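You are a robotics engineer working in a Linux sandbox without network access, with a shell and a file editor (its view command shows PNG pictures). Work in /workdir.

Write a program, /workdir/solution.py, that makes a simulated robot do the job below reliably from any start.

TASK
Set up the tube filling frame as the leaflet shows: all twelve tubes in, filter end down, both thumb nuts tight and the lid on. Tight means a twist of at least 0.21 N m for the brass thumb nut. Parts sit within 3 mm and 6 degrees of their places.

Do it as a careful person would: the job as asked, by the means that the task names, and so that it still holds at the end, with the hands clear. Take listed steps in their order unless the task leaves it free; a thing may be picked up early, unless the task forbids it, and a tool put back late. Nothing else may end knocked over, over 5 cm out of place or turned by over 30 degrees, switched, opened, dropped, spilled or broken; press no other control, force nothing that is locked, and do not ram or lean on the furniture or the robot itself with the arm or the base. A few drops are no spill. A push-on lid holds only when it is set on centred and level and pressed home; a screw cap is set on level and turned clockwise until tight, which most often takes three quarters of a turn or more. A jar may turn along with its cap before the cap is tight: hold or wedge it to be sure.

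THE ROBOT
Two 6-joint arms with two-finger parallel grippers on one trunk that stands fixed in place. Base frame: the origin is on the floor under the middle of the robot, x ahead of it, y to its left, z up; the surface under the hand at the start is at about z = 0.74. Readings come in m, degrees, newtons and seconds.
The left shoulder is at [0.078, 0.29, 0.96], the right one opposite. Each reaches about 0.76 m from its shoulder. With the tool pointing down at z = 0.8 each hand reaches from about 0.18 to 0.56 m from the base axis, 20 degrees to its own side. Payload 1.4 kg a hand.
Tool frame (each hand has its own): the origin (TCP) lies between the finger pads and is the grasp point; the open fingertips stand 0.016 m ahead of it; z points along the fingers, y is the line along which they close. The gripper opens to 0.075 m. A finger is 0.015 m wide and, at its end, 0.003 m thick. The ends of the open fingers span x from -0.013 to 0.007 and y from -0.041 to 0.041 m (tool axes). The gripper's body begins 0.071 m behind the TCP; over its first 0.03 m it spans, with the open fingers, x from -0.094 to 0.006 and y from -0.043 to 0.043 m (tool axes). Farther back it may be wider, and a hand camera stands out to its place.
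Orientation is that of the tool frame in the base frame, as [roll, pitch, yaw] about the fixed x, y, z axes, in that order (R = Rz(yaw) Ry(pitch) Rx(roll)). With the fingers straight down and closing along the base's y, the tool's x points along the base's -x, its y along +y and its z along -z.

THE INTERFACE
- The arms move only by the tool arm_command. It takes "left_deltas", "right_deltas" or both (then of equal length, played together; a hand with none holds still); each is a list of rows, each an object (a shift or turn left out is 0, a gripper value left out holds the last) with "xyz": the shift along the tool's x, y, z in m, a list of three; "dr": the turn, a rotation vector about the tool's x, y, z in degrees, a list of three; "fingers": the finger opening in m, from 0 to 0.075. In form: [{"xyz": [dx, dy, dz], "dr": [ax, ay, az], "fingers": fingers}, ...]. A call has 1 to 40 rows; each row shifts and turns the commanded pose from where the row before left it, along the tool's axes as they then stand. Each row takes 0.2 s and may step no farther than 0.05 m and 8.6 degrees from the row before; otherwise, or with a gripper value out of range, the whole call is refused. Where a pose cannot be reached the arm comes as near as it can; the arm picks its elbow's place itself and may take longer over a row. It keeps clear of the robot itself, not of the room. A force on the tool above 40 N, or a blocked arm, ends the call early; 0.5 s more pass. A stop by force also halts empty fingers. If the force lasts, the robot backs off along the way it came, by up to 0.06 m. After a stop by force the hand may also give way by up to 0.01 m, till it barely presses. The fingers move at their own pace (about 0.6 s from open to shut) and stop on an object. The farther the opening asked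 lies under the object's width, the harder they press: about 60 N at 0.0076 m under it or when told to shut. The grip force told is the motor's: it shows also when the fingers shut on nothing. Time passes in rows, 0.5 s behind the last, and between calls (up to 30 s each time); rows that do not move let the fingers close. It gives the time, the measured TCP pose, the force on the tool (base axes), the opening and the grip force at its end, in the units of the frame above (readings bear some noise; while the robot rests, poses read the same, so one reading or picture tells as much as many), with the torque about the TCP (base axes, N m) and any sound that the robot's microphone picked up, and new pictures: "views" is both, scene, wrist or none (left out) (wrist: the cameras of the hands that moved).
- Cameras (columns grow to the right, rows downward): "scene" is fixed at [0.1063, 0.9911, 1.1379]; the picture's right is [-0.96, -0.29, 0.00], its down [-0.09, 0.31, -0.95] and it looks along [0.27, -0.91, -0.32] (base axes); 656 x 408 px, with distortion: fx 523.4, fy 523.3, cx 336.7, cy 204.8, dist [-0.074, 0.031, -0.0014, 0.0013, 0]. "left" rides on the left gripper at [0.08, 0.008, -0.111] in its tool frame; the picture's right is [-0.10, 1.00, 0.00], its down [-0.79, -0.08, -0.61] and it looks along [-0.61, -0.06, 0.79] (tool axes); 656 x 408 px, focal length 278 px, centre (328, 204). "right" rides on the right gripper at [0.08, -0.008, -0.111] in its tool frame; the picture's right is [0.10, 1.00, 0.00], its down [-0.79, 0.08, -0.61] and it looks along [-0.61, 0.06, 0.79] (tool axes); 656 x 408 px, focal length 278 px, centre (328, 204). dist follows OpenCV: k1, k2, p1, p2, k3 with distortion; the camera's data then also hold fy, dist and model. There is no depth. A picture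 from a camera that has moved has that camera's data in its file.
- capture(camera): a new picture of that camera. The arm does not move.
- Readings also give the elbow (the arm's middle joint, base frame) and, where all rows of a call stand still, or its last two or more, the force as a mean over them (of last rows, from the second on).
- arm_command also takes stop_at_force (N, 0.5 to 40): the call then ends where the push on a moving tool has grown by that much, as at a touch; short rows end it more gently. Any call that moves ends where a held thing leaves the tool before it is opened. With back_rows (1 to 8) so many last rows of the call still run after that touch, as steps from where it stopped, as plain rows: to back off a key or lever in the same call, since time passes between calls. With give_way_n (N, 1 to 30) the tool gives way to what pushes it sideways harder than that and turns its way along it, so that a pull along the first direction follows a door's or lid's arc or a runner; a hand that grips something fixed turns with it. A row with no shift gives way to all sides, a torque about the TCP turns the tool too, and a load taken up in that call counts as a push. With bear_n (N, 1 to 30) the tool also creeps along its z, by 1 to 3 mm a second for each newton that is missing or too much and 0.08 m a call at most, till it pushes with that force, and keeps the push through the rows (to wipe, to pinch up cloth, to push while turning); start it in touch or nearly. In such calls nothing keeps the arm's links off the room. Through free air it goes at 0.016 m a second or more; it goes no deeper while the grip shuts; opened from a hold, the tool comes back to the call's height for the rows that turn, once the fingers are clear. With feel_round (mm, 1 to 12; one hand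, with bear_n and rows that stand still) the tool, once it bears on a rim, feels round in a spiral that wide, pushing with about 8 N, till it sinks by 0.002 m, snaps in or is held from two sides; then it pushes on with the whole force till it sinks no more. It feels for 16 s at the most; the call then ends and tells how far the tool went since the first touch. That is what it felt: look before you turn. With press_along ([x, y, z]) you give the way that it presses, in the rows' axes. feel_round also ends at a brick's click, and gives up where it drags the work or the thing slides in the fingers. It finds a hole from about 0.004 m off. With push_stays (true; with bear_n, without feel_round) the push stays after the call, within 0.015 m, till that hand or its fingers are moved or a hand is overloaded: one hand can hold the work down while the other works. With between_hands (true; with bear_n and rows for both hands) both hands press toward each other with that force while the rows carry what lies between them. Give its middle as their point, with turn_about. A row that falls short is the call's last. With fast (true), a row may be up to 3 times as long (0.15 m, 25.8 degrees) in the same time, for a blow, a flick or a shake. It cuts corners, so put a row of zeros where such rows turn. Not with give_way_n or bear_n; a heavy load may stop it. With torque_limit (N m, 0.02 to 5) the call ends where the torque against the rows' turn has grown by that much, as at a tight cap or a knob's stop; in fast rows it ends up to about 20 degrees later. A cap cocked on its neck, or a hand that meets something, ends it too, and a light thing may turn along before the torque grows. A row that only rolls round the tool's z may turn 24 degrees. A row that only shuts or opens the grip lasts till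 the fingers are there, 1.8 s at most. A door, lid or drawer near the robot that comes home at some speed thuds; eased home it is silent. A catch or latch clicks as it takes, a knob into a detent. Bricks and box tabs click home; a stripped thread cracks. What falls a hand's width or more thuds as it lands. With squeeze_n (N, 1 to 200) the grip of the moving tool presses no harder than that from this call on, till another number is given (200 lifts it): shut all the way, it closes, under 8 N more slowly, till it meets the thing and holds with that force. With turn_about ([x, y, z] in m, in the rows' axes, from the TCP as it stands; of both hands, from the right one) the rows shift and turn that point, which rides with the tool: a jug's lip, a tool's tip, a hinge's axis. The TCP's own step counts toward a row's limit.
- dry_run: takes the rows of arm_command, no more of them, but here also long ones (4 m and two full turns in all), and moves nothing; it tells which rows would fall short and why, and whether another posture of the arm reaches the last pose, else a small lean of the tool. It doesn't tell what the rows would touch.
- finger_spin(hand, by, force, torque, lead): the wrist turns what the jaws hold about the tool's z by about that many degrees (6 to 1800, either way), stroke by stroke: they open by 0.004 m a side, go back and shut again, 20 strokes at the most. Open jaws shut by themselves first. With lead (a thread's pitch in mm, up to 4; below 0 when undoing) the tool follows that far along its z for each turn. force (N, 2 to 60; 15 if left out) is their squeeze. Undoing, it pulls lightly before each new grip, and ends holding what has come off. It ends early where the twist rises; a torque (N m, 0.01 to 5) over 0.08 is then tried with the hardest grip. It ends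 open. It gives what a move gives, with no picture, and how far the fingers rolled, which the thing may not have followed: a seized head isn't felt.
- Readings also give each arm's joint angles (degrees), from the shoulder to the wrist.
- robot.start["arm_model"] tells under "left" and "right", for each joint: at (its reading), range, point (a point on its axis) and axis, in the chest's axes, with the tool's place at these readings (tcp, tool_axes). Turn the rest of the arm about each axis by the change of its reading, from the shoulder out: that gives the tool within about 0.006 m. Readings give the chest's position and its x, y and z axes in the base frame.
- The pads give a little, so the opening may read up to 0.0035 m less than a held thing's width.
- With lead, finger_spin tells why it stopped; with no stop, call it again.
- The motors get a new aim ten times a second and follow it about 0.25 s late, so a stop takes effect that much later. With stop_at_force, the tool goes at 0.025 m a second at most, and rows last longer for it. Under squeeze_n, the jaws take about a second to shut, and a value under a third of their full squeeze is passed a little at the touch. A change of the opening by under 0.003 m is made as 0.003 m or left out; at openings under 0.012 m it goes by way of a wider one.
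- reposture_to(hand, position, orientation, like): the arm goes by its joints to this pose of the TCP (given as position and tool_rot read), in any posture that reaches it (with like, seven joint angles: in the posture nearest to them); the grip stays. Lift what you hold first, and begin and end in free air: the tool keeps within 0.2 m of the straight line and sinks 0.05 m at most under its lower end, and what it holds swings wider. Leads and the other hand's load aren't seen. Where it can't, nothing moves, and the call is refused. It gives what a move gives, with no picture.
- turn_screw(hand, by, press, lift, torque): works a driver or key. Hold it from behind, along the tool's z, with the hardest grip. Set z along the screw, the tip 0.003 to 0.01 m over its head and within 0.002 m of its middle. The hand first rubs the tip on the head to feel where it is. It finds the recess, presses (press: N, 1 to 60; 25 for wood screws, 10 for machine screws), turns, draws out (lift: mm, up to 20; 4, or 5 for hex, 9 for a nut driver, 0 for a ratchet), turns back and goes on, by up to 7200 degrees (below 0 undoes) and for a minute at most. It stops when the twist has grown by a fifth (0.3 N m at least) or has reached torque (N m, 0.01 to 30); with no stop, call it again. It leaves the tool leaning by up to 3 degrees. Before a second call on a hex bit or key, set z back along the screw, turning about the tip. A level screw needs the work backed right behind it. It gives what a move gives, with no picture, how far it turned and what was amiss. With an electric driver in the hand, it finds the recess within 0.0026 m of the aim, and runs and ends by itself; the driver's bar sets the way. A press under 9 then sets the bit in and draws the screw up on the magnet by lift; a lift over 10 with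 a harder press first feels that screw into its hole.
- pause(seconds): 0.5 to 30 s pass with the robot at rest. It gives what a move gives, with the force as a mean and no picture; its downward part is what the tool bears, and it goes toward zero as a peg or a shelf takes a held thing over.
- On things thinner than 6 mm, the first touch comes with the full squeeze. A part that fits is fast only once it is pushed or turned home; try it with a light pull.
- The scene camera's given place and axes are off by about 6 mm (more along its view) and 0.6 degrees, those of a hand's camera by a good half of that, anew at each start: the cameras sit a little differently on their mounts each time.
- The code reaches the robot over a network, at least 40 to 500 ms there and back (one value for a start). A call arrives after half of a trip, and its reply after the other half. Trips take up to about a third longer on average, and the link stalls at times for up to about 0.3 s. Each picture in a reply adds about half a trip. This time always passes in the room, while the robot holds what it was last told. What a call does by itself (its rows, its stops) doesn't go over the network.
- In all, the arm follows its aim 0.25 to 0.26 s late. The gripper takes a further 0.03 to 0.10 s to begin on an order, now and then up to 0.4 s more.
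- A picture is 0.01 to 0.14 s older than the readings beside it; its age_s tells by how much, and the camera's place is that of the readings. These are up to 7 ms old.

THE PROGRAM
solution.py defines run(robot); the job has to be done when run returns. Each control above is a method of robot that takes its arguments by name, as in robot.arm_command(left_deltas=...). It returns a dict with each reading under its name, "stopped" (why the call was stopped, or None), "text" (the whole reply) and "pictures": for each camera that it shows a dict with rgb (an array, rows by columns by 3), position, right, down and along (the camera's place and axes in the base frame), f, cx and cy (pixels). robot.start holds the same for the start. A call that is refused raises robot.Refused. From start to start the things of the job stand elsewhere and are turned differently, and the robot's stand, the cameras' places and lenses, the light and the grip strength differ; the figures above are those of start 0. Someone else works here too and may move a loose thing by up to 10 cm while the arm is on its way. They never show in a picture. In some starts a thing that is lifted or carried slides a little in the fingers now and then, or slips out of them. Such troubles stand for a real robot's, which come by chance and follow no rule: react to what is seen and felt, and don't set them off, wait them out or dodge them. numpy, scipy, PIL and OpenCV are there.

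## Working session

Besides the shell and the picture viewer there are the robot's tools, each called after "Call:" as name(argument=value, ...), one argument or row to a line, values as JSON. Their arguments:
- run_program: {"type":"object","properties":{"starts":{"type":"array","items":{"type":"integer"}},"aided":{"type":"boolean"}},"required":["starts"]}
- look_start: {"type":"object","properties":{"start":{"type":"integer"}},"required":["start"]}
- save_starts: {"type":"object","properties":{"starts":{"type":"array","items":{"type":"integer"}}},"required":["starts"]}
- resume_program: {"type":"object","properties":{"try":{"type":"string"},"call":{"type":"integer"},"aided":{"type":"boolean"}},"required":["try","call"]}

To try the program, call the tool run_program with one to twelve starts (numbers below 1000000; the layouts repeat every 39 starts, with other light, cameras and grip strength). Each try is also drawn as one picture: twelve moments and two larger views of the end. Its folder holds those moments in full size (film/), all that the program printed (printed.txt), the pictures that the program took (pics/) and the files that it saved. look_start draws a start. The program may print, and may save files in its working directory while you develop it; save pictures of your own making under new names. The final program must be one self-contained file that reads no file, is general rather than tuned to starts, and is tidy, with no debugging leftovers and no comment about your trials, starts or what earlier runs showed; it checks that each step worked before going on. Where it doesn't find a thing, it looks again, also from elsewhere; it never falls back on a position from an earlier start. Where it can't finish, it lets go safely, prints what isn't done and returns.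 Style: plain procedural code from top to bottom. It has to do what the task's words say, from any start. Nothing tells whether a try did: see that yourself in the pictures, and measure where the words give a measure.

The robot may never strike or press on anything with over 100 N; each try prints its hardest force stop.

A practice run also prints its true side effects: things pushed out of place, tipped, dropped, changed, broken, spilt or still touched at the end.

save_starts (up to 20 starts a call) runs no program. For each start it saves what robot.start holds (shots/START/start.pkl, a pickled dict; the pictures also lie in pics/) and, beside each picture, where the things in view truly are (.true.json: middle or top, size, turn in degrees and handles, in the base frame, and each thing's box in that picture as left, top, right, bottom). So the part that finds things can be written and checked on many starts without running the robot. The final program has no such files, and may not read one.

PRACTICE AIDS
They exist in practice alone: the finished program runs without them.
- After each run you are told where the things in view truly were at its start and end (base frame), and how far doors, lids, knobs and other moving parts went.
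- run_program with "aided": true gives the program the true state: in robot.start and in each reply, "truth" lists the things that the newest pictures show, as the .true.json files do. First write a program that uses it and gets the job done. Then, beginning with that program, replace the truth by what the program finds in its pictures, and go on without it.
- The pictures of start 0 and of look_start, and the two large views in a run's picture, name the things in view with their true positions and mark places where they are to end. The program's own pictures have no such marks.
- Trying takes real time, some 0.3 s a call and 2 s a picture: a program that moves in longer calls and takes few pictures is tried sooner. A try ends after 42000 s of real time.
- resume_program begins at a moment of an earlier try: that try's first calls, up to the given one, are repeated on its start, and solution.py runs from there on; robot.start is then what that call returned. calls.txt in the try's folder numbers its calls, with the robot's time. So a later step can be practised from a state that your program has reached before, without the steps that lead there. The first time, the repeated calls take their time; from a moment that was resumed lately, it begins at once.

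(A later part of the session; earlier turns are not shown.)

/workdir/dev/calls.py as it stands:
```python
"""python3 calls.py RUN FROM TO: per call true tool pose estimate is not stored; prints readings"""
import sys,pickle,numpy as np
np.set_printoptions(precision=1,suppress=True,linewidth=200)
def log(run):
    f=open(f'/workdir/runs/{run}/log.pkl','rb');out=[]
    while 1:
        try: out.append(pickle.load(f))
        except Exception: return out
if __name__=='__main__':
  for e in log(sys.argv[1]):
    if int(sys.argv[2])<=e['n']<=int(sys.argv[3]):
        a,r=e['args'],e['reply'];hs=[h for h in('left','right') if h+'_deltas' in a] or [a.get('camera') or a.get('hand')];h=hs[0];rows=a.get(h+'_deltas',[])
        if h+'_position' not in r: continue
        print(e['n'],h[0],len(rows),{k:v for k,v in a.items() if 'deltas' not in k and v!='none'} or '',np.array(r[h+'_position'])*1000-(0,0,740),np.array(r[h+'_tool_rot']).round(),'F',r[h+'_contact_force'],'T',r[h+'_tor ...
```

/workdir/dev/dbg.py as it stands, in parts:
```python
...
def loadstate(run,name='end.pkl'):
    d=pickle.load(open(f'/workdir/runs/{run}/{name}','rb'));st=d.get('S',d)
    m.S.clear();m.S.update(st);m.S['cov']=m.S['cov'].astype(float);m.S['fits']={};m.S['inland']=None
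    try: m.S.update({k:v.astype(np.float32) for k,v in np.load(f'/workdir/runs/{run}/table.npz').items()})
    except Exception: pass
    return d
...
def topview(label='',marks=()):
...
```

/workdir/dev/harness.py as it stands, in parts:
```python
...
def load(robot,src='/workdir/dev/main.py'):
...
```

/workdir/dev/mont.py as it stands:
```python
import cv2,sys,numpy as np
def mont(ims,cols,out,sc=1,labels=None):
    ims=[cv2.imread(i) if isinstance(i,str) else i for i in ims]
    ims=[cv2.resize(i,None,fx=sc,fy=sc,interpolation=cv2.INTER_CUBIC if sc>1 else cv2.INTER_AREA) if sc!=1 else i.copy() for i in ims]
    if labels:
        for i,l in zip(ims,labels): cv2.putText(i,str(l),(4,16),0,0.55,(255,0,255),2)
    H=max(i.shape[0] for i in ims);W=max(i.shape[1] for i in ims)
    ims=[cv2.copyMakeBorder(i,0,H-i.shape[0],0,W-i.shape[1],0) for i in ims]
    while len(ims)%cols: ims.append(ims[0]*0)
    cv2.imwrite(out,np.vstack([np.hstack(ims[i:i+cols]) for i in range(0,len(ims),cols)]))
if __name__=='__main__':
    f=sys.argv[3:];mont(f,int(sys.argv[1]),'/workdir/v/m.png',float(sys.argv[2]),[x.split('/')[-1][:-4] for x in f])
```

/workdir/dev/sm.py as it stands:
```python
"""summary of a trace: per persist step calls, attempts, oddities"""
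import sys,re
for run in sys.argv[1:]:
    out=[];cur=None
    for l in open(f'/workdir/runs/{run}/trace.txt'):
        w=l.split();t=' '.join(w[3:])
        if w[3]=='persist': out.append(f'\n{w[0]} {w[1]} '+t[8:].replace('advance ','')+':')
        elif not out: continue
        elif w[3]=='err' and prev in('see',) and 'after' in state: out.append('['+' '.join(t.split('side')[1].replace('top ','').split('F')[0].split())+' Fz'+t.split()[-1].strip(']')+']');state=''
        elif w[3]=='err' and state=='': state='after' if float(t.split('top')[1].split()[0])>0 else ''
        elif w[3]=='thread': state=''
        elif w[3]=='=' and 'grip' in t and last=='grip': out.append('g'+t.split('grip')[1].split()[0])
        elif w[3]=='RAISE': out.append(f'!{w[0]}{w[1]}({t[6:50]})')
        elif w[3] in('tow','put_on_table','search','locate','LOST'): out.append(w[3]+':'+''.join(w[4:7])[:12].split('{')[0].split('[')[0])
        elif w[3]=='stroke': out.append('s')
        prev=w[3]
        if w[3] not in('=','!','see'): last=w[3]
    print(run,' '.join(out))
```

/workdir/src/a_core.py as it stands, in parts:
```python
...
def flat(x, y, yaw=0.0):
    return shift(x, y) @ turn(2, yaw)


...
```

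View /workdir/v/m.png

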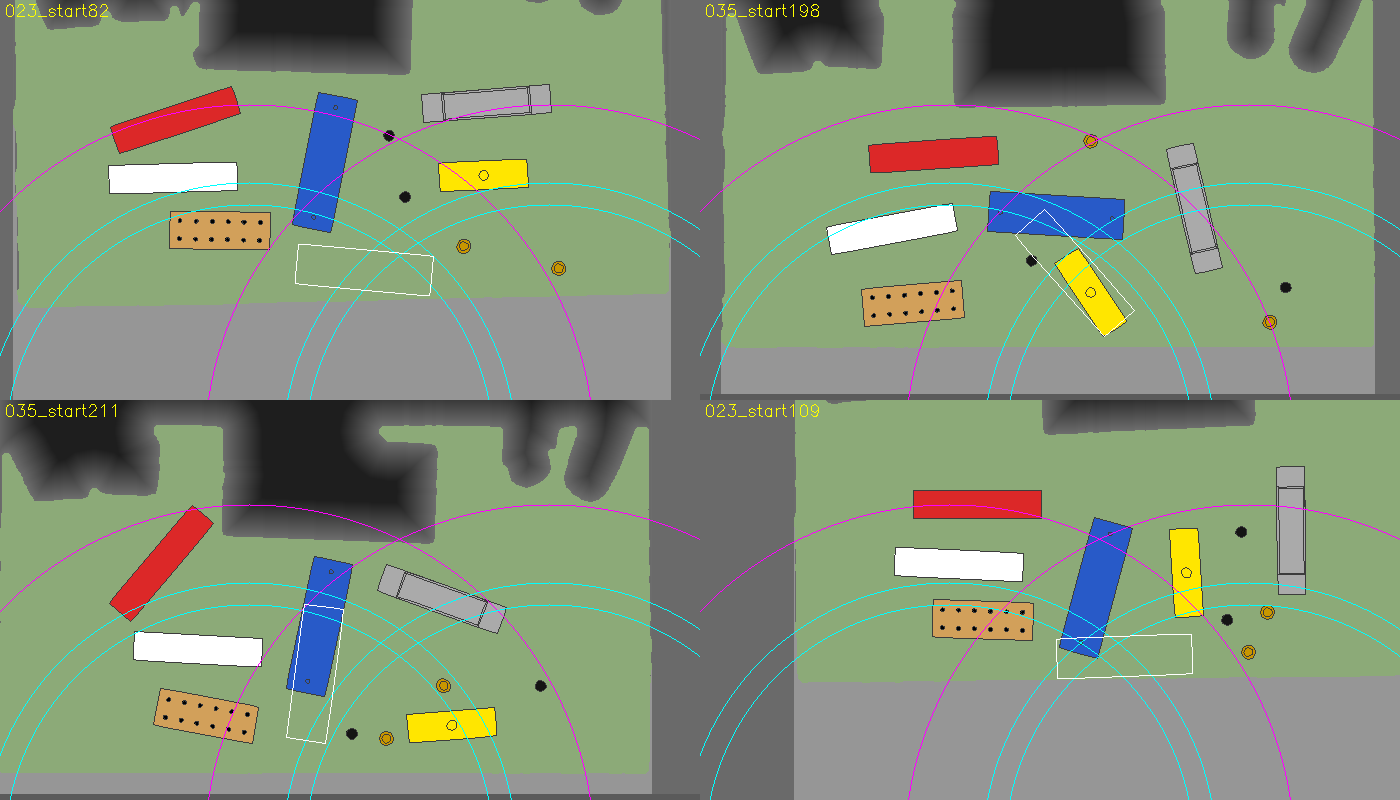

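View /workdir/runs/035_start205/film.png

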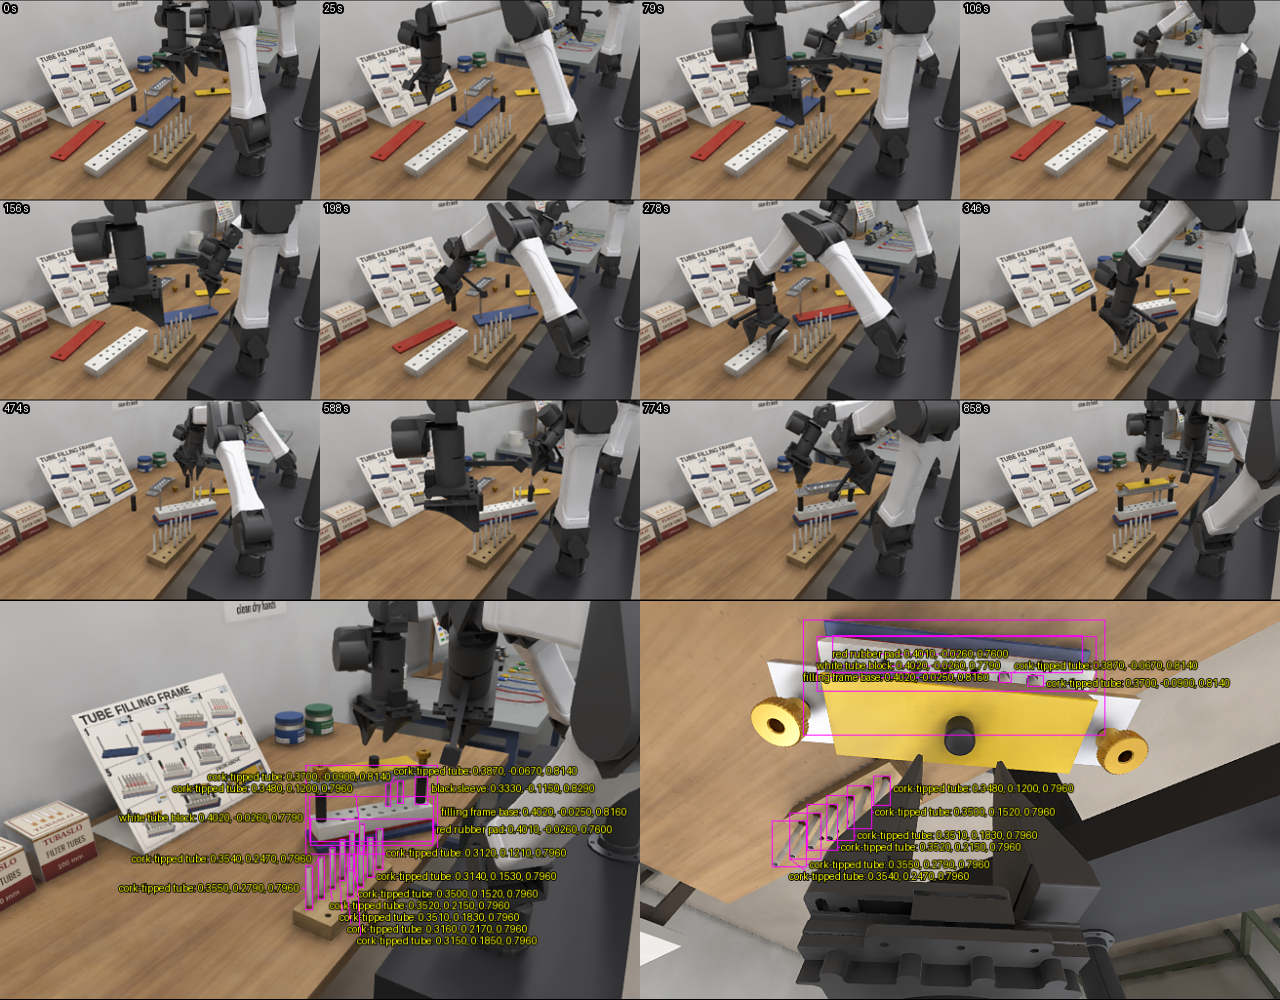

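Call:
run_program(
  starts=[198,211,199,209,226,231,224,215],
  aided=true,
)

```text
start 198: the program ran to its end; ended at 811 s after 420 calls; force stops 0; side effects: none; picture: runs/036_start198/film.png
truly, at the start (base frame, m): filling frame base middle [0.531, 0.087, 0.816], turned -93.0 degrees; red rubber pad middle [0.652, 0.332, 0.744], turned 94.0 degrees; white tube block middle [0.503, 0.415, 0.755], turned -79.0 degrees; cork-tipped tube middle [0.366, 0.454, 0.796], turned -85.0 degrees; cork-tipped tube middle [0.368, 0.422, 0.796], turned -85.0 degrees; cork-tipped tube middle [0.371, 0.39, 0.796], turned -85.0 degrees; cork-tipped tube middle [0.374, 0.359, 0.796], turned -85.0 degrees; cork-tipped tube middle [0.377, 0.327, 0.796], turned -85.0 degrees; cork-tipped tube middle [0.38, 0.295, 0.796], turned -85.0 degrees; cork-tipped tube middle [0.33, 0.451, 0.796], turned -85.0 degrees; cork-tipped tube middle [0.333, 0.419, 0.796], turned -85.0 degrees; cork-tipped tube middle [0.335, 0.387, 0.796], turned -85.0 degrees; cork-tipped tube middle [0.338, 0.355, 0.796], turned -85.0 degrees; cork-tipped tube middle [0.341, 0.324, 0.796], turned -85.0 degrees; cork-tipped tube middle [0.344, 0.292, 0.796], turned -85.0 degrees; black sleeve middle [0.441, 0.136, 0.775], turned 148.0 degrees
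truly, at the end (base frame, m): filling frame base middle [0.412, 0.062, 0.816], turned -132.0 degrees; red rubber pad middle [0.413, 0.062, 0.76], turned 48.0 degrees; white tube block middle [0.413, 0.062, 0.779], turned -132.0 degrees; cork-tipped tube middle [0.366, 0.454, 0.796], turned -84.0 degrees; cork-tipped tube middle [0.369, 0.422, 0.796], turned -84.0 degrees; cork-tipped tube middle [0.372, 0.391, 0.796], turned -84.0 degrees; cork-tipped tube middle [0.375, 0.359, 0.796], turned -84.0 degrees; cork-tipped tube middle [0.379, 0.327, 0.796], turned -84.0 degrees; cork-tipped tube middle [0.382, 0.295, 0.796], turned -84.0 degrees; cork-tipped tube middle [0.33, 0.451, 0.796], turned -84.0 degrees; cork-tipped tube middle [0.333, 0.419, 0.796], turned -84.0 degrees; cork-tipped tube middle [0.336, 0.387, 0.796], turned -84.0 degrees; cork-tipped tube middle [0.34, 0.355, 0.796], turned -84.0 degrees; cork-tipped tube middle [0.47, 0.105, 0.814], turned -117.0 degrees; cork-tipped tube middle [0.451, 0.084, 0.814], turned -117.0 degrees; black sleeve middle [0.487, 0.146, 0.829], turned 149.0 degrees
done to ['lid'] 420 calls 810 s 45 cpu 1 retries

start 211: the program ran to its end; ended at 693 s after 320 calls; force stops 0; side effects: none; picture: runs/036_start211/film.png
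truly, at the start (base frame, m): filling frame base middle [0.515, 0.161, 0.816], turned -12.0 degrees; red rubber pad middle [0.64, 0.477, 0.744], turned -40.0 degrees; white tube block middle [0.468, 0.404, 0.755], turned -93.0 degrees; cork-tipped tube middle [0.368, 0.462, 0.796], turned -101.0 degrees; cork-tipped tube middle [0.362, 0.43, 0.796], turned -101.0 degrees; cork-tipped tube middle [0.356, 0.399, 0.796], turned -101.0 degrees; cork-tipped tube middle [0.35, 0.367, 0.796], turned -101.0 degrees; cork-tipped tube middle [0.344, 0.336, 0.796], turned -101.0 degrees; cork-tipped tube middle [0.338, 0.304, 0.796], turned -101.0 degrees; cork-tipped tube middle [0.332, 0.468, 0.796], turned -101.0 degrees; cork-tipped tube middle [0.326, 0.437, 0.796], turned -101.0 degrees; cork-tipped tube middle [0.321, 0.405, 0.796], turned -101.0 degrees; cork-tipped tube middle [0.315, 0.374, 0.796], turned -101.0 degrees; cork-tipped tube middle [0.309, 0.342, 0.796], turned -101.0 degrees; cork-tipped tube middle [0.303, 0.311, 0.796], turned -101.0 degrees; black sleeve middle [0.3, 0.096, 0.775], turned 101.0 degrees
truly, at the end (base frame, m): filling frame base middle [0.428, 0.172, 0.816], turned -6.0 degrees; red rubber pad middle [0.428, 0.173, 0.76], turned -6.0 degrees; white tube block middle [0.428, 0.172, 0.779], turned 174.0 degrees; cork-tipped tube middle [0.368, 0.462, 0.796], turned -100.0 degrees; cork-tipped tube middle [0.363, 0.431, 0.796], turned -100.0 degrees; cork-tipped tube middle [0.358, 0.399, 0.796], turned -100.0 degrees; cork-tipped tube middle [0.353, 0.368, 0.796], turned -100.0 degrees; cork-tipped tube middle [0.347, 0.336, 0.796], turned -100.0 degrees; cork-tipped tube middle [0.342, 0.304, 0.796], turned -100.0 degrees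; cork-tipped tube middle [0.333, 0.468, 0.796], turned -100.0 degrees; cork-tipped tube middle [0.328, 0.437, 0.796], turned -100.0 degrees; cork-tipped tube middle [0.322, 0.405, 0.796], turned -100.0 degrees; cork-tipped tube middle [0.317, 0.374, 0.796], turned -100.0 degrees; cork-tipped tube middle [0.499, 0.179, 0.814], turned -112.0 degrees; cork-tipped tube middle [0.496, 0.15, 0.814], turned -96.0 degrees; black sleeve middle [0.539, 0.161, 0.829], turned 143.0 degrees
done to ['lid'] 320 calls 692 s 35 cpu 0 retries

start 199: the program ran to its end; ended at 304 s after 125 calls; force stops 0; side effects: none; picture: runs/036_start199/film.png
truly, at the start (base frame, m): filling frame base middle [0.636, 0.134, 0.816], turned 167.0 degrees; red rubber pad middle [0.728, 0.429, 0.744], turned -73.0 degrees; white tube block middle [0.612, 0.437, 0.755], turned -90.0 degrees; cork-tipped tube middle [0.526, 0.425, 0.796], turned -92.0 degrees; cork-tipped tube middle [0.525, 0.393, 0.796], turned -92.0 degrees; cork-tipped tube middle [0.523, 0.361, 0.796], turned -92.0 degrees; cork-tipped tube middle [0.522, 0.329, 0.796], turned -92.0 degrees; cork-tipped tube middle [0.521, 0.297, 0.796], turned -92.0 degrees; cork-tipped tube middle [0.52, 0.265, 0.796], turned -92.0 degrees; cork-tipped tube middle [0.49, 0.427, 0.796], turned -92.0 degrees; cork-tipped tube middle [0.489, 0.395, 0.796], turned -92.0 degrees; cork-tipped tube middle [0.487, 0.363, 0.796], turned -92.0 degrees; cork-tipped tube middle [0.486, 0.331, 0.796], turned -92.0 degrees; cork-tipped tube middle [0.485, 0.299, 0.796], turned -92.0 degrees; cork-tipped tube middle [0.484, 0.267, 0.796], turned -92.0 degrees; black sleeve middle [0.563, -0.025, 0.775], turned 75.0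 degrees
truly, at the end (base frame, m): filling frame base middle [0.405, 0.073, 0.816], turned 95.0 degrees; red rubber pad middle [0.665, 0.253, 0.744], turned -99.0 degrees; white tube block middle [0.612, 0.437, 0.755], turned -90.0 degrees; cork-tipped tube middle [0.526, 0.425, 0.796], turned -92.0 degrees; cork-tipped tube middle [0.525, 0.393, 0.796], turned -92.0 degrees; cork-tipped tube middle [0.523, 0.361, 0.796], turned -92.0 degrees; cork-tipped tube middle [0.522, 0.329, 0.796], turned -92.0 degrees; cork-tipped tube middle [0.521, 0.297, 0.796], turned -92.0 degrees; cork-tipped tube middle [0.52, 0.265, 0.796], turned -92.0 degrees; cork-tipped tube middle [0.49, 0.427, 0.796], turned -92.0 degrees; cork-tipped tube middle [0.489, 0.395, 0.796], turned -92.0 degrees; cork-tipped tube middle [0.487, 0.363, 0.796], turned -92.0 degrees; cork-tipped tube middle [0.486, 0.331, 0.796], turned -92.0 degrees; cork-tipped tube middle [0.485, 0.299, 0.796], turned -92.0 degrees; cork-tipped tube middle [0.484, 0.267, 0.796], turned -92.0 degrees; black sleeve middle [0.485, -0.23, 0.775], turned 55.0 degrees
art199/main_used.py", line 1640, in observe
    if refit(view, name, on_table(3, 4)) or share < 0.4 and detect([view], name, resting(name), pose[:2, 3], 130):
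                                                            ~~~~~~^^^^^^^^^^^^^^^^^^^^^^^^^^^^^^^^^^^^^^^^^^^^^^^
  File "/workdir/dev/harness.py", line 46, in g
    try: r=f(*a,**k)
           ~^^^^^^^^
  File "/workdir/runs/036_start199/main_used.py", line 808, in detect
    for pose in candidates(views, name, rest, near, radius):
                ~~~~~~~~~~^^^^^^^^^^^^^^^^^^^^^^^^^^^^^^^^^
  File "/workdir/runs/036_start199/main_used.py", line 772, in candidates
    hits = camera[:2, 3] + rays[:, :2] * (camera[2, 3] - pattern[1][:, 2].mean()) / np.maximum(-rays[:, 2:], 1e-3)
                                                         ~~~~~~~~~~^^^^^^
IndexError: too many indices for array: array is 1-dimensional, but 2 were indexed

done to ['base'] 125 calls 304 s 38 cpu 0 retries

start 209: the program ran to its end; ended at 912 s after 449 calls; force stops 0; side effects: none; picture: runs/036_start209/film.png
truly, at the start (base frame, m): filling frame base middle [0.59, 0.1, 0.816], turned -105.0 degrees; red rubber pad middle [0.779, 0.487, 0.744], turned 137.0 degrees; white tube block middle [0.593, 0.438, 0.755], turned -84.0 degrees; cork-tipped tube middle [0.47, 0.469, 0.796], turned -79.0 degrees; cork-tipped tube middle [0.477, 0.438, 0.796], turned -79.0 degrees; cork-tipped tube middle [0.483, 0.406, 0.796], turned -79.0 degrees; cork-tipped tube middle [0.489, 0.375, 0.796], turned -79.0 degrees; cork-tipped tube middle [0.495, 0.344, 0.796], turned -79.0 degrees; cork-tipped tube middle [0.502, 0.312, 0.796], turned -79.0 degrees; cork-tipped tube middle [0.435, 0.462, 0.796], turned -79.0 degrees; cork-tipped tube middle [0.441, 0.431, 0.796], turned -79.0 degrees; cork-tipped tube middle [0.448, 0.399, 0.796], turned -79.0 degrees; cork-tipped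 tube middle [0.454, 0.368, 0.796], turned -79.0 degrees; cork-tipped tube middle [0.46, 0.337, 0.796], turned -79.0 degrees; cork-tipped tube middle [0.466, 0.305, 0.796], turned -79.0 degrees; black sleeve middle [0.507, -0.151, 0.775], turned -138.0 degrees
truly, at the end (base frame, m): filling frame base middle [0.459, 0.061, 0.816], turned -111.0 degrees; red rubber pad middle [0.459, 0.061, 0.76], turned 70.0 degrees; white tube block middle [0.459, 0.061, 0.779], turned -110.0 degrees; cork-tipped tube middle [0.471, 0.469, 0.796], turned -79.0 degrees; cork-tipped tube middle [0.477, 0.438, 0.796], turned -79.0 degrees; cork-tipped tube middle [0.484, 0.406, 0.796], turned -79.0 degrees; cork-tipped tube middle [0.49, 0.375, 0.796], turned -79.0 degrees; cork-tipped tube middle [0.496, 0.344, 0.796], turned -79.0 degrees; cork-tipped tube middle [0.503, 0.312, 0.796], turned -79.0 degrees; cork-tipped tube middle [0.436, 0.462, 0.796], turned -79.0 degrees; cork-tipped tube middle [0.442, 0.431, 0.796], turned -79.0 degrees; cork-tipped tube middle [0.457, 0.016, 0.814], turned -126.0 degrees; cork-tipped tube middle [0.448, -0.01, 0.814], turned -126.0 degrees; cork-tipped tube middle [0.461, 0.336, 0.796], turned -79.0 degrees; cork-tipped tube middle [0.467, 0.305, 0.796], turned -79.0 degrees; black sleeve middle [0.42, -0.044, 0.829], turned -112.0 degrees
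done to ['lid'] 449 calls 911 s 47 cpu 0 retries

start 226: the program ran to its end; ended at 605 s after 191 calls; force stops 0; side effects: hw frame is still touched; picture: runs/036_start226/film.png
truly, at the start (base frame, m): filling frame base middle [0.588, 0.0, 0.816], turned 164.0 degrees; red rubber pad middle [0.758, 0.234, 0.744], turned -91.0 degrees; white tube block middle [0.639, 0.272, 0.755], turned -93.0 degrees; cork-tipped tube middle [0.549, 0.306, 0.796], turned -93.0 degrees; cork-tipped tube middle [0.548, 0.274, 0.796], turned -93.0 degrees; cork-tipped tube middle [0.546, 0.242, 0.796], turned -93.0 degrees; cork-tipped tube middle [0.545, 0.21, 0.796], turned -93.0 degrees; cork-tipped tube middle [0.543, 0.178, 0.796], turned -93.0 degrees; cork-tipped tube middle [0.542, 0.146, 0.796], turned -93.0 degrees; cork-tipped tube middle [0.513, 0.307, 0.796], turned -93.0 degrees; cork-tipped tube middle [0.512, 0.275, 0.796], turned -93.0 degrees; cork-tipped tube middle [0.51, 0.243, 0.796], turned -93.0 degrees; cork-tipped tube middle [0.509, 0.211, 0.796], turned -93.0 degrees; cork-tipped tube middle [0.507, 0.179, 0.796], turned -93.0 degrees; cork-tipped tube middle [0.506, 0.147, 0.796], turned -93.0 degrees; black sleeve middle [0.695, -0.293, 0.775], turned 73.0 degrees
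truly, at the end (base frame, m): filling frame base middle [0.288, -0.153, 0.781], turned 163.0 degrees; red rubber pad middle [0.758, 0.234, 0.744], turned -91.0 degrees; white tube block middle [0.639, 0.272, 0.755], turned -93.0 degrees; cork-tipped tube middle [0.549, 0.306, 0.796], turned -93.0 degrees; cork-tipped tube middle [0.548, 0.274, 0.796], turned -93.0 degrees; cork-tipped tube middle [0.546, 0.242, 0.796], turned -93.0 degrees; cork-tipped tube middle [0.545, 0.21, 0.796], turned -93.0 degrees; cork-tipped tube middle [0.543, 0.178, 0.796], turned -93.0 degrees; cork-tipped tube middle [0.542, 0.146, 0.796], turned -93.0 degrees; cork-tipped tube middle [0.507, 0.179, 0.796], turned -93.0 degrees; cork-tipped tube middle [0.506, 0.147, 0.796], turned -93.0 degrees; black sleeve middle [0.695, -0.293, 0.775], turned 73.0 degrees; black sleeve middle [0.52, -0.262, 0.775], turned 157.0 degrees; funnel tray middle [0.696, -0.392, 0.752], turned 180.0 degrees; yellow lid middle [0.524, -0.513, 0.755], turned -41.0 degrees; brass thumb nut middle [0.455, -0.303, 0.754], turned 93.0 degrees
FAILED the base is nowhere to be seen
done to ['survey'] 191 calls 604 s 67 cpu 5 retries

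start 231: the program ran to its end; ended at 644 s after 320 calls; force stops 0; side effects: none; picture: runs/036_start231/film.png
truly, at the start (base frame, m): filling frame base middle [0.551, -0.001, 0.816], turned -72.0 degrees; red rubber pad middle [0.776, 0.224, 0.744], turned -112.0 degrees; white tube block middle [0.641, 0.343, 0.755], turned -84.0 degrees; cork-tipped tube middle [0.525, 0.344, 0.796], turned -98.0 degrees; cork-tipped tube middle [0.52, 0.313, 0.796], turned -98.0 degrees; cork-tipped tube middle [0.516, 0.281, 0.796], turned -98.0 degrees; cork-tipped tube middle [0.511, 0.249, 0.796], turned -98.0 degrees; cork-tipped tube middle [0.507, 0.217, 0.796], turned -98.0 degrees; cork-tipped tube middle [0.503, 0.186, 0.796], turned -98.0 degrees; cork-tipped tube middle [0.489, 0.349, 0.796], turned -98.0 degrees; cork-tipped tube middle [0.485, 0.318, 0.796], turned -98.0 degrees; cork-tipped tube middle [0.48, 0.286, 0.796], turned -98.0 degrees; cork-tipped tube middle [0.476, 0.254, 0.796], turned -98.0 degrees; cork-tipped tube middle [0.471, 0.222, 0.796], turned -98.0 degrees; cork-tipped tube middle [0.467, 0.191, 0.796], turned -98.0 degrees; black sleeve middle [0.442, -0.036, 0.775], turned 52.0 degrees
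truly, at the end (base frame, m): filling frame base middle [0.449, -0.022, 0.816], turned -86.0 degrees; red rubber pad middle [0.449, -0.022, 0.76], turned 94.0 degrees; white tube block middle [0.449, -0.022, 0.779], turned -86.0 degrees; cork-tipped tube middle [0.525, 0.344, 0.796], turned -97.0 degrees; cork-tipped tube middle [0.521, 0.313, 0.796], turned -97.0 degrees; cork-tipped tube middle [0.517, 0.281, 0.796], turned -97.0 degrees; cork-tipped tube middle [0.513, 0.249, 0.796], turned -97.0 degrees; cork-tipped tube middle [0.509, 0.217, 0.796], turned -98.0 degrees; cork-tipped tube middle [0.504, 0.186, 0.796], turned -98.0 degrees; cork-tipped tube middle [0.49, 0.349, 0.796], turned -97.0 degrees; cork-tipped tube middle [0.485, 0.317, 0.796], turned -97.0 degrees; cork-tipped tube middle [0.481, 0.286, 0.796], turned -97.0 degrees; cork-tipped tube middle [0.468, -0.091, 0.814], turned -131.0 degrees; cork-tipped tube middle [0.44, -0.093, 0.814], turned -130.0 degrees; cork-tipped tube middle [0.469, 0.19, 0.796], turned -98.0 degrees; black sleeve middle [0.457, -0.134, 0.829], turned 43.0 degrees
FAILED the tray is out of reach
done to ['sleeve 2'] 320 calls 644 s 39 cpu 6 retries

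start 224: the program ran to its end; ended at 886 s after 343 calls; force stops 0; side effects: none; picture: runs/036_start224/film.png
truly, at the start (base frame, m): filling frame base middle [0.407, -0.212, 0.816], turned 87.0 degrees; red rubber pad middle [0.632, 0.096, 0.744], turned 90.0 degrees; white tube block middle [0.481, 0.572, 0.755], turned 25.0 degrees; cork-tipped tube middle [0.399, 0.354, 0.796], turned -87.0 degrees; cork-tipped tube middle [0.401, 0.322, 0.796], turned -87.0 degrees; cork-tipped tube middle [0.403, 0.29, 0.796], turned -87.0 degrees; cork-tipped tube middle [0.405, 0.258, 0.796], turned -87.0 degrees; cork-tipped tube middle [0.406, 0.227, 0.796], turned -87.0 degrees; cork-tipped tube middle [0.408, 0.195, 0.796], turned -87.0 degrees; cork-tipped tube middle [0.363, 0.352, 0.796], turned -87.0 degrees; cork-tipped tube middle [0.365, 0.32, 0.796], turned -87.0 degrees; cork-tipped tube middle [0.367, 0.288, 0.796], turned -87.0 degrees; cork-tipped tube middle [0.369, 0.256, 0.796], turned -87.0 degrees; cork-tipped tube middle [0.371, 0.224, 0.796], turned -87.0 degrees; cork-tipped tube middle [0.372, 0.193, 0.796], turned -87.0 degrees; black sleeve middle [0.538, 0.164, 0.775], turned 177.0 degrees
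truly, at the end (base frame, m): filling frame base middle [0.368, -0.051, 0.816], turned 91.0 degrees; red rubber pad middle [0.368, -0.051, 0.76], turned 91.0 degrees; white tube block middle [0.368, -0.051, 0.779], turned -89.0 degrees; cork-tipped tube middle [0.402, 0.354, 0.796], turned -88.0 degrees; cork-tipped tube middle [0.404, 0.322, 0.796], turned -88.0 degrees; cork-tipped tube middle [0.405, 0.29, 0.796], turned -88.0 degrees; cork-tipped tube middle [0.407, 0.258, 0.796], turned -88.0 degrees; cork-tipped tube middle [0.408, 0.226, 0.796], turned -88.0 degrees; cork-tipped tube middle [0.409, 0.194, 0.796], turned -88.0 degrees; cork-tipped tube middle [0.366, 0.353, 0.796], turned -88.0 degrees; cork-tipped tube middle [0.384, -0.121, 0.814], turned -134.0 degrees; cork-tipped tube middle [0.356, -0.121, 0.814], turned -133.0 degrees; cork-tipped tube middle [0.371, 0.257, 0.796], turned -88.0 degrees; cork-tipped tube middle [0.372, 0.225, 0.796], turned -88.0 degrees; cork-tipped tube middle [0.373, 0.193, 0.796], turned -88.0 degrees; black sleeve middle [0.371, -0.163, 0.829], turned 160.0 degrees
FAILED the nut is nowhere to be seen
done to ['tray'] 343 calls 886 s 55 cpu 5 retries

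start 215: the program ran to its end; ended at 740 s after 358 calls; force stops 0; side effects: none; picture: runs/036_start215/film.png
truly, at the start (base frame, m): filling frame base middle [0.613, 0.108, 0.816], turned -174.0 degrees; red rubber pad middle [0.657, 0.412, 0.744], turned 106.0 degrees; white tube block middle [0.547, 0.213, 0.755], turned 179.0 degrees; cork-tipped tube middle [0.464, 0.492, 0.796], turned -76.0 degrees; cork-tipped tube middle [0.472, 0.461, 0.796], turned -76.0 degrees; cork-tipped tube middle [0.48, 0.43, 0.796], turned -76.0 degrees; cork-tipped tube middle [0.488, 0.399, 0.796], turned -76.0 degrees; cork-tipped tube middle [0.496, 0.368, 0.796], turned -76.0 degrees; cork-tipped tube middle [0.504, 0.337, 0.796], turned -76.0 degrees; cork-tipped tube middle [0.429, 0.484, 0.796], turned -76.0 degrees; cork-tipped tube middle [0.437, 0.453, 0.796], turned -76.0 degrees; cork-tipped tube middle [0.445, 0.422, 0.796], turned -76.0 degrees; cork-tipped tube middle [0.453, 0.391, 0.796], turned -76.0 degrees; cork-tipped tube middle [0.461, 0.36, 0.796], turned -76.0 degrees; cork-tipped tube middle [0.469, 0.329, 0.796], turned -76.0 degrees; black sleeve middle [0.419, 0.071, 0.775], turned -29.0 degrees
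truly, at the end (base frame, m): filling frame base middle [0.52, 0.18, 0.816], turned 164.0 degrees; red rubber pad middle [0.52, 0.18, 0.76], turned -16.0 degrees; white tube block middle [0.521, 0.181, 0.779], turned 164.0 degrees; cork-tipped tube middle [0.465, 0.493, 0.796], turned -76.0 degrees; cork-tipped tube middle [0.473, 0.462, 0.796], turned -76.0 degrees; cork-tipped tube middle [0.48, 0.431, 0.796], turned -76.0 degrees; cork-tipped tube middle [0.488, 0.4, 0.796], turned -76.0 degrees; cork-tipped tube middle [0.496, 0.369, 0.796], turned -76.0 degrees; cork-tipped tube middle [0.504, 0.338, 0.796], turned -76.0 degrees; cork-tipped tube middle [0.43, 0.484, 0.796], turned -76.0 degrees; cork-tipped tube middle [0.438, 0.453, 0.796], turned -76.0 degrees; cork-tipped tube middle [0.584, 0.148, 0.814], turned -107.0 degrees; cork-tipped tube middle [0.592, 0.175, 0.814], turned -106.0 degrees; cork-tipped tube middle [0.461, 0.36, 0.796], turned -76.0 degrees; cork-tipped tube middle [0.469, 0.329, 0.796], turned -76.0 degrees; black sleeve middle [0.628, 0.15, 0.829], turned -8.0 degrees
FAILED the nut is out of reach
done to ['nut 1'] 358 calls 740 s 38 cpu 5 retries
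```

```bash
cd /workdir; python3 dev/sm.py 036_start{198,199,209,226,231,224,215} | grep -v "^c[0-9]* p[0-9]* [a-z]* *[0-9]*: g[0-9.]* \[[^]]*\] *$" | cut -c1-420
```

```text
036_start198 
c17 p16 station_base: g16.2 put_on_table:rightlid !c26p20(stopped in row 9 (right hand): the held thin) search:lid g16.1 put_on_table:leftsleeve2 tow:base112 g53.4 
c65 p28 pad: tow:pad112 g51.9 [0.4 -12.1 Fz-0.9] 
c157 p58 tube 2: g46.9 [2.2 -0.7 Fz17.8] [0.8 -2.3 Fz16.2] [0.6 -10.8 Fz1.2] 
c234 p88 sleeve 2: g15.3 [2.6 -0.3 Fz7.5] [3.0 -0.5 Fz] [2.6 -0.3 Fz14.2] [0.6 -8.0 Fz1.2] 
c363 p137 nut 2: g15.9 locate:base [0.2 -8.9 Fz-1.2] 
036_start199 
c17 p16 station_base: search:rack LOST:tube1 LOST:tube2 LOST:tube3 LOST:tube4 LOST:tube5 LOST:tube6 LOST:tube7 LOST:tube8 LOST:tube9 LOST:tube10 LOST:tube11 LOST:tube12 g16.3 put_on_table:rightsleeve1 tow:base-112 g59.1 tow:base112 g59.2 locate:base tow:base112 g59.1 
c100 p38 pad: tow:pad-112
036_start209 
c17 p16 station_base: g15.8 put_on_table:rightnut1 tow:base112 g53.0 tow:base-112 g53.5 locate:base 
c63 p25 pad: g53.2 put_on_table:leftblock tow:pad-112 g52.2 [0.6 -13.8 Fz-1.2] 
c171 p53 tube 6: g47.4 [2.8 -0.6 Fz14.4] [0.3 -10.7 Fz1.1] 
c312 p100 tray: tow:tray112 g53.0 [0.8 -9.7 Fz-0.9] 
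c417 p139 lid: g15.8 locate:base [2.2 -5.2 Fz]
036_start226 
c17 p16 station_base: g19.0 put_on_table:rightlid tow:base112 g50.3 locate:base tow:base112 g50.1 locate:base tow:base-112 locate:base tow:base-112 g50.1 tow:base112 g49.9 tow:base-112 g50.3 locate:base search:base !c128p50(the base is nowhere to be seen) search:base tow:base112 locate:base search:base !c149p68(the base is nowhere to be seen) search:base !c163p80(the base is nowhere to be seen) search:base !c177p92(t
036_start231 
c17 p16 station_base: g16.0 put_on_table:rightsleeve1 tow:base112 g54.0 tow:base-112 g54.1 
c59 p25 pad: tow:pad-112 tow:pad-112 g54.1 [0.7 -10.9 Fz-0.5] 
c124 p40 block: !c131p41(the fingers met 60 mm instead of the block) tow:block-112 g54.1 [0.8 -8.9 Fz-1.6] 
c173 p52 tube 6: g47.4 [1.8 -0.7 Fz8.9] [0.1 -6.2 Fz1.2] 
c259 p78 sleeve 1: g16.4 [2.3 -0.1 Fz15.5] [0.7 -9.0 Fz1.6] 
c312 p99 tray: !c320p99(the tray is out of reach)
036_start224 
c17 p16 station_base: g16.5 put_on_table:rightlid tow:base-112 g53.7 locate:base tow:base-112 g53.9 
c62 p25 pad: tow:pad112 g53.5 [0.3 -11.2 Fz0.3] 
c105 p38 block: locate:sleeve2 g53.6 [0.6 -9.9 Fz-1.8] 
c132 p49 tube 10: g45.7 [4.1 -0.8 Fz9.1] [0.6 -11.2 Fz-0.9] 
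c173 p63 tube 8: g48.0 [2.0 -0.0 Fz] [0.9 -7.7 Fz2.4] 
c228 p86 sleeve 2: g16.1 locate:base [0.7 -7.1 Fz] 
c276 p106 nut 1: !c284p107(the fingers met 0 mm instead of the nut) locate:nut1 search:nut1 !c301p122(the nut is nowhere to be seen) search:nut1 !c315p134(the nut is nowhere to be seen) search:nut1 !c329p146(the nut is nowhere to be seen) search:nut1 !c343p158(the nut is nowhere to be seen)
036_start215 
c17 p16 station_base: g53.2 put_on_table:leftblock tow:base112 g53.7 tow:base112 g53.1 
c60 p24 pad: tow:pad112 g52.6 [0.3 -14.4 Fz0.8] 
c119 p45 tube 7: g21.4 [3.2 -0.3 Fz] [0.4 -11.1 Fz1.3] 
c149 p57 tube 5: g47.3 [0.4 -3.1 Fz1.5] [0.3 -10.2 Fz0.3] 
c231 p89 tray: tow:tray-112 g52.9 [3.1 -10.0 Fz-1.1] [1.8 1.2 Fz15.7] [1.7 -9.4 Fz-2.7] 
c350 p126 nut 2: !c358p126(the nut is out of reach)
```

```bash
cd /workdir/dev; grep -v "see \|PRINT\|grip\|detect\| = 0$" ../runs/036_start226/trace.txt | sed -n 5,42p | cut -c1-160; cat > t40.py <<'EOF'
"""top views at given snaps"""
import sys
from dbg import *
ims=[]
for a in sys.argv[1:]:
    run,n=a.split(':');d=loadstate(run,f'snap/{int(n):03d}.pkl' if n!='e' else 'end.pkl');marks=[]
    import harness
    for t in (d.get('truth') or []):
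        k=harness.TRUE.get(t['name'])
        if k and k!='tube': marks.append((k,m.flat(t['middle'][0]*1000,t['middle'][1]*1000,np.radians(t.get('turned',t.get('turn',t.get('turn_deg',0))))),(0,255,255)))
    ims.append(topview(a,marks)[:,100:600])
mont(ims,3,'/workdir/v/m.png')
EOF
python3 -c "
import pickle;print(pickle.load(open('/workdir/runs/036_start226/snap/025.pkl','rb'))['truth'][0])"
```

```text
c26 p19 t108     let_go right lid None <524,-505,0> #6
c28 p20 t114   tow_or_clear base ((112,[-0.5 -0.9],#11),(-112,[-0.9  0.5],#5),(112,[-0.9 -0.5],#15)) ()
c28 p20 t114    tow base 112 [-0.5 -0.9] #11
c35 p21 t134     haul right [ -60.  -103.9] (0,0,8.5) 3
c38 p21 t140      = None open 7.7 G 50.1 F [2.6, -0.3, -1.0] T [0.07, 0.3, 0.0]
c40 p22 t144     locate base
c42 p23 t149       = 0.97
c42 p23 t149   tow_or_clear base ((112,[-0.5 -0.9],#13),(-112,[-0.7  0.7],#7),(112,[-0.9 -0.5],#13)) ()
c42 p23 t149    tow base 112 [-0.5 -0.9] #13
c49 p24 t167     haul right [ -72.  -124.7] (0,0,8.5) 3
c52 p24 t173      = None open 7.7 G 50.2 F [7.9, 3.5, -0.7] T [-0.17, 0.11, -0.01]
c54 p25 t178     locate base
c57 p27 t187       = 0.8
c57 p27 t187   tow_or_clear base ((-112,[-0.7 -0.7],#13)) ()
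c57 p27 t187    tow base -112 [-0.7 -0.7] #13
c59 p28 t193     locate base
c62 p30 t202       = 0.95
c64 p30 t208   tow_or_clear base ((-112,[ 0.3 -1. ],#5),(112,[0. 1.],#21),(-112,[-0.9 -0.5],#9)) ()
c64 p30 t208    tow base -112 [ 0.3 -1. ] #5
c68 p31 t221     haul right [ 12.4 -46.4] (0,0,8.5) 3
c73 p31 t231      = None open 7.7 G 50.2 F [0.9, 0.1, 1.0] T [-0.08, -0.12, -0.09]
c75 p32 t236   tow_or_clear base ((112,[0.3 1. ],#15),(-112,[-1.  -0.3],#13),(112,[-0.7  0.7],#5)) ()
c75 p32 t236    tow base 112 [0.3 1. ] #15
c81 p33 t253     haul left [ 43.5 162.3] (0,0,8.5) 3
c93 p33 t278      = None open 7.8 G 50.2 F [-2.6, -3.6, 3.8] T [0.23, -0.55, 0.15]
c95 p34 t282   tow_or_clear base ((-112,[-0.7 -0.7],#15),(112,[-0.3  1. ],#9)) ()
c95 p34 t282    tow base -112 [-0.7 -0.7] #15
c99 p35 t295     haul right [-118.8 -118.8] (0,0,8.5) 3
c111 p35 t320      = None open 8.4 G 50.3 F [-3.3, 2.7, -11.6] T [-0.53, -1.09, -0.29]
c113 p36 t326     locate base
c116 p38 t335      forget base
c116 p38 t335      search base
c128 p50 t383       RAISE the base is nowhere to be seen
c128 p50 t383   recover
c130 p50 t387   search base
c133 p53 t396     = 0.56
c133 p53 t396   tow_or_clear base ((112,[-0.3 -1. ],#5),(-112,[0. 1.],#15)) ()
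c133 p53 t396    tow base 112 [-0.3 -1. ] #5
{'name': 'filling frame base', 'centre': [0.586, -0.003, 0.816], 'size': [0.27, 0.08, 0.151], 'yaw': 162.0, 'tilt': 0, 'foot_top_z': [0.74, 0.891]}
```

```bash
cd /workdir/dev; sed -i "s/t\['middle'\]/t['centre']/g; s/t.get('turned',t.get('turn',t.get('turn_deg',0)))/t['yaw']/" t40.py; python3 calls.py 036_start226 34 39;python3 calls.py 036_start226 48 53; python3 calls.py 036_start226 81 112 | cut -c1-130; python3 t40.py 036_start226:{21,24,28,32,34,36}
```

```text
34 r 6  [697.8 -30.3  52.7] [ 180.   53. -152.] F [0.0, 0.7, 2.6] T [-0.01, 0.07, -0.06] o31.9 0.0 
35 r 6 {'squeeze_n': 200} [697.9 -30.4  52.6] [ 180.   53. -151.] F [-1.2, -0.1, 3.8] T [-0.08, 0.19, -0.07] o7.7 50.3 
36 r 6  [702.3 -29.6  68.5] [-180.   54. -151.] F [24.8, 9.6, -24.6] T [-0.01, -0.2, -0.05] o7.7 49.4 
37 r 4  [701.5 -29.7  64.5] [-180.   54. -151.] F [12.9, 4.4, -16.3] T [-0.13, 0.06, -0.02] o7.7 50.0 
38 r 6  [696.7 -33.4  54.5] [-180.   52. -151.] F [2.6, -0.3, -1.0] T [0.07, 0.3, 0.0] o7.7 50.1 
39 r 4  [698.1 -30.8  56.7] [-180.   52. -151.] F [-4.8, -2.6, -0.1] T [-0.01, 0.07, -0.11] o31.7 0.1 
48 r 1  [700.2 -34.4  53.4] [ 179.   53. -152.] F [0.8, -0.5, 2.3] T [-0.08, 0.08, -0.02] o32.0 0.1 
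49 r 6 {'squeeze_n': 200} [700.8 -33.8  53.7] [ 179.   53. -152.] F [-4.7, -2.1, 3.2] T [-0.1, 0.08, 0.0] o7.7 50.1 
50 r 6  [705.4 -33.4  68.5] [ 180.   55. -152.] F [26.5, 9.7, -26.4] T [-0.06, -0.25, -0.03] o7.7 49.9 
51 r 4  [704.3 -33.5  64.4] [ 180.   54. -152.] F [15.3, 6.5, -18.4] T [-0.14, -0.04, -0.01] o7.7 50.0 
52 r 6  [700.8 -36.3  55.5] [ 179.   53. -152.] F [7.9, 3.5, -0.7] T [-0.17, 0.11, -0.01] o7.7 50.2 
53 r 4  [700.3 -36.8  54.4] [ 180.   53. -152.] F [3.3, 1.9, 0.1] T [0.01, -0.03, -0.01] o31.7 0.0 
81 l 6 {'squeeze_n': 200} [358.4 -41.4 101.4] [176.  27.  89.] F [-2.6, 1.8, 3.0] T [-0.04, -0.28, 0.02] o7.7 49.9 
82 l 6  [360.6 -43.9 110.1] [176.  28.  88.] F [2.2, -1.0, -22.1] T [0.03, 0.44, -0.11] o7.8 50.0 
83 l 6  [368.7 -23.7 110.5] [176.  28.  90.] F [2.7, -2.3, -19.1] T [-0.06, 0.4, 0.02] o7.8 50.1 
84 l 6  [377.1  -1.9 106.2] [175.  28.  88.] F [9.0, -7.7, -18.3] T [-0.09, 0.37, 0.09] o7.7 50.5 
85 l 6  [381.1  20.4 105.4] [175.  28.  88.] F [6.8, -7.2, -16.8] T [0.03, 0.41, 0.02] o7.7 49.9 
86 l 6  [386.3  41.7 105. ] [175.  27.  88.] F [8.3, -8.5, -16.0] T [-0.02, 0.43, -0.05] o7.7 49.5 
87 l 6  [393.1  63.7 104.3] [175.  27.  88.] F [6.2, -8.2, -13.0] T [0.01, 0.23, -0.02] o7.7 50.0 
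88 l 6  [396.5  84.5 103.4] [176.  27.  88.] F [3.9, -9.4, -12.1] T [-0.04, -0.24, 0.0] o7.7 49.9 
89 l 6  [398.1 104.9 103.1] [177.  27.  89.] F [0.2, -9.2, -8.3] T [-0.16, -0.19, 0.02] o7.8 50.1 
90 l 6  [399.  125.5 103. ] [178.  26.  90.] F [0.8, -10.9, -4.7] T [-0.13, -0.08, 0.04] o7.7 50.5 
91 l 3  [399.9 129.3 101.7] [178.  25.  90.] F [-11.7, -5.3, 1.2] T [-0.3, -0.27, 0.02] o7.7 50.1 
92 l 2  [399.7 129.7 100.3] [178.  25.  90.] F [-7.8, -8.8, 13.4] T [0.34, -0.07, 0.11] o7.7 50.1 
93 l 6  [398.2 126.5 101.2] [178.  26.  90.] F [-2.6, -3.6, 3.8] T [0.23, -0.55, 0.15] o7.8 50.2 
94 l 4  [400.7 129.3 100.3] [178.  25.  90.] F [-0.6, -1.2, 1.9] T [-0.03, 0.02, 0.03] o31.8 0.0 
95 l 9 {'views': 'wrist'} [400.1 129.5 204.1] [178.  25.  90.] F [1.0, 0.3, -1.4] T [-0.03, -0.02, 0.03] o31.8 0.1 
96 r 11 {'views': 'wrist'} [534.2 -51.6 191.9] [-180.   32. -151.] F [7.7, 3.3, 1.4] T [-0.02, 0.06, 0.06] o31.7 0.1 
97 r 12  [534.  -50.3  95.5] [-180.   33. -151.] F [-2.2, -1.0, 1.3] T [0.0, 0.03, 0.05] o31.7 0.0 
98 r 7  [535.1 -51.2  82.9] [-180.   33. -151.] F [-0.3, -0.5, 2.5] T [-0.03, 0.09, 0.03] o31.7 0.0 
99 r 6 {'squeeze_n': 200} [535.5 -51.7  82.4] [-180.   33. -151.] F [0.2, 0.5, 3.2] T [-0.16, 0.08, 0.0] o7.7 50.3 
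100 r 6  [538.6 -48.2  98.4] [-180.   35. -151.] F [-0.9, 3.0, -19.6] T [-0.45, -0.34, -0.06] o8.0 49.6 
101 r 6  [530.5 -60.6  97.9] [-179.   36. -150.] F [7.8, 6.6, -13.4] T [-0.48, -0.12, -0.12] o7.9 49.9 
102 r 6  [519.4 -71.7  91.5] [-180.   36. -152.] F [7.4, 6.7, -11.4] T [-0.39, -0.02, -0.04] o7.8 50.3 
103 r 6  [502.5 -84.7  87.9] [-179.   34. -151.] F [6.9, 6.0, -10.5] T [-0.28, -0.2, -0.08] o7.8 49.3 
104 r 6  [485.2 -97.9  87. ] [-180.   34. -151.] F [7.0, 6.3, -10.1] T [-0.36, -0.13, -0.05] o7.8 49.7 
105 r 6  [ 473.8 -112.9   87.3] [-180.   34. -151.] F [3.8, 8.2, -10.0] T [-0.42, -0.34, -0.05] o7.9 50.2 
106 r 6  [ 460.1 -126.    88.1] [-179.   35. -150.] F [6.3, 10.5, -9.7] T [-0.96, -0.4, -0.19] o8.0 50.1 
107 r 6  [ 447.8 -142.8   87.9] [-178.   34. -150.] F [5.8, 13.4, -6.3] T [-1.64, -0.5, -0.31] o8.1 50.2 
108 r 6  [ 432.6 -158.7   86.2] [-178.   34. -150.] F [6.3, 8.9, -7.0] T [-1.19, -0.72, -0.19] o8.3 50.0 
109 r 5  [ 393.7 -182.3   76.4] [-178.   27. -151.] F [4.6, 3.0, -15.1] T [-1.18, -0.97, -0.2] o8.5 47.3 
110 r 3  [ 394.8 -184.8   78.3] [-179.   27. -153.] F [-0.1, 1.3, -18.7] T [-0.94, -1.04, -0.17] o8.5 49.9 
111 r 6  [ 394.5 -185.8   77.5] [-178.   27. -152.] F [-3.3, 2.7, -11.6] T [-0.53, -1.09, -0.29] o8.4 50.3 
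112 r 4  [ 394.2 -186.2   76.8] [-178.   27. -152.] F [0.7, 0.0, -0.6] T [-0.01, -0.02, -0.02] o32.3 0.1 
```

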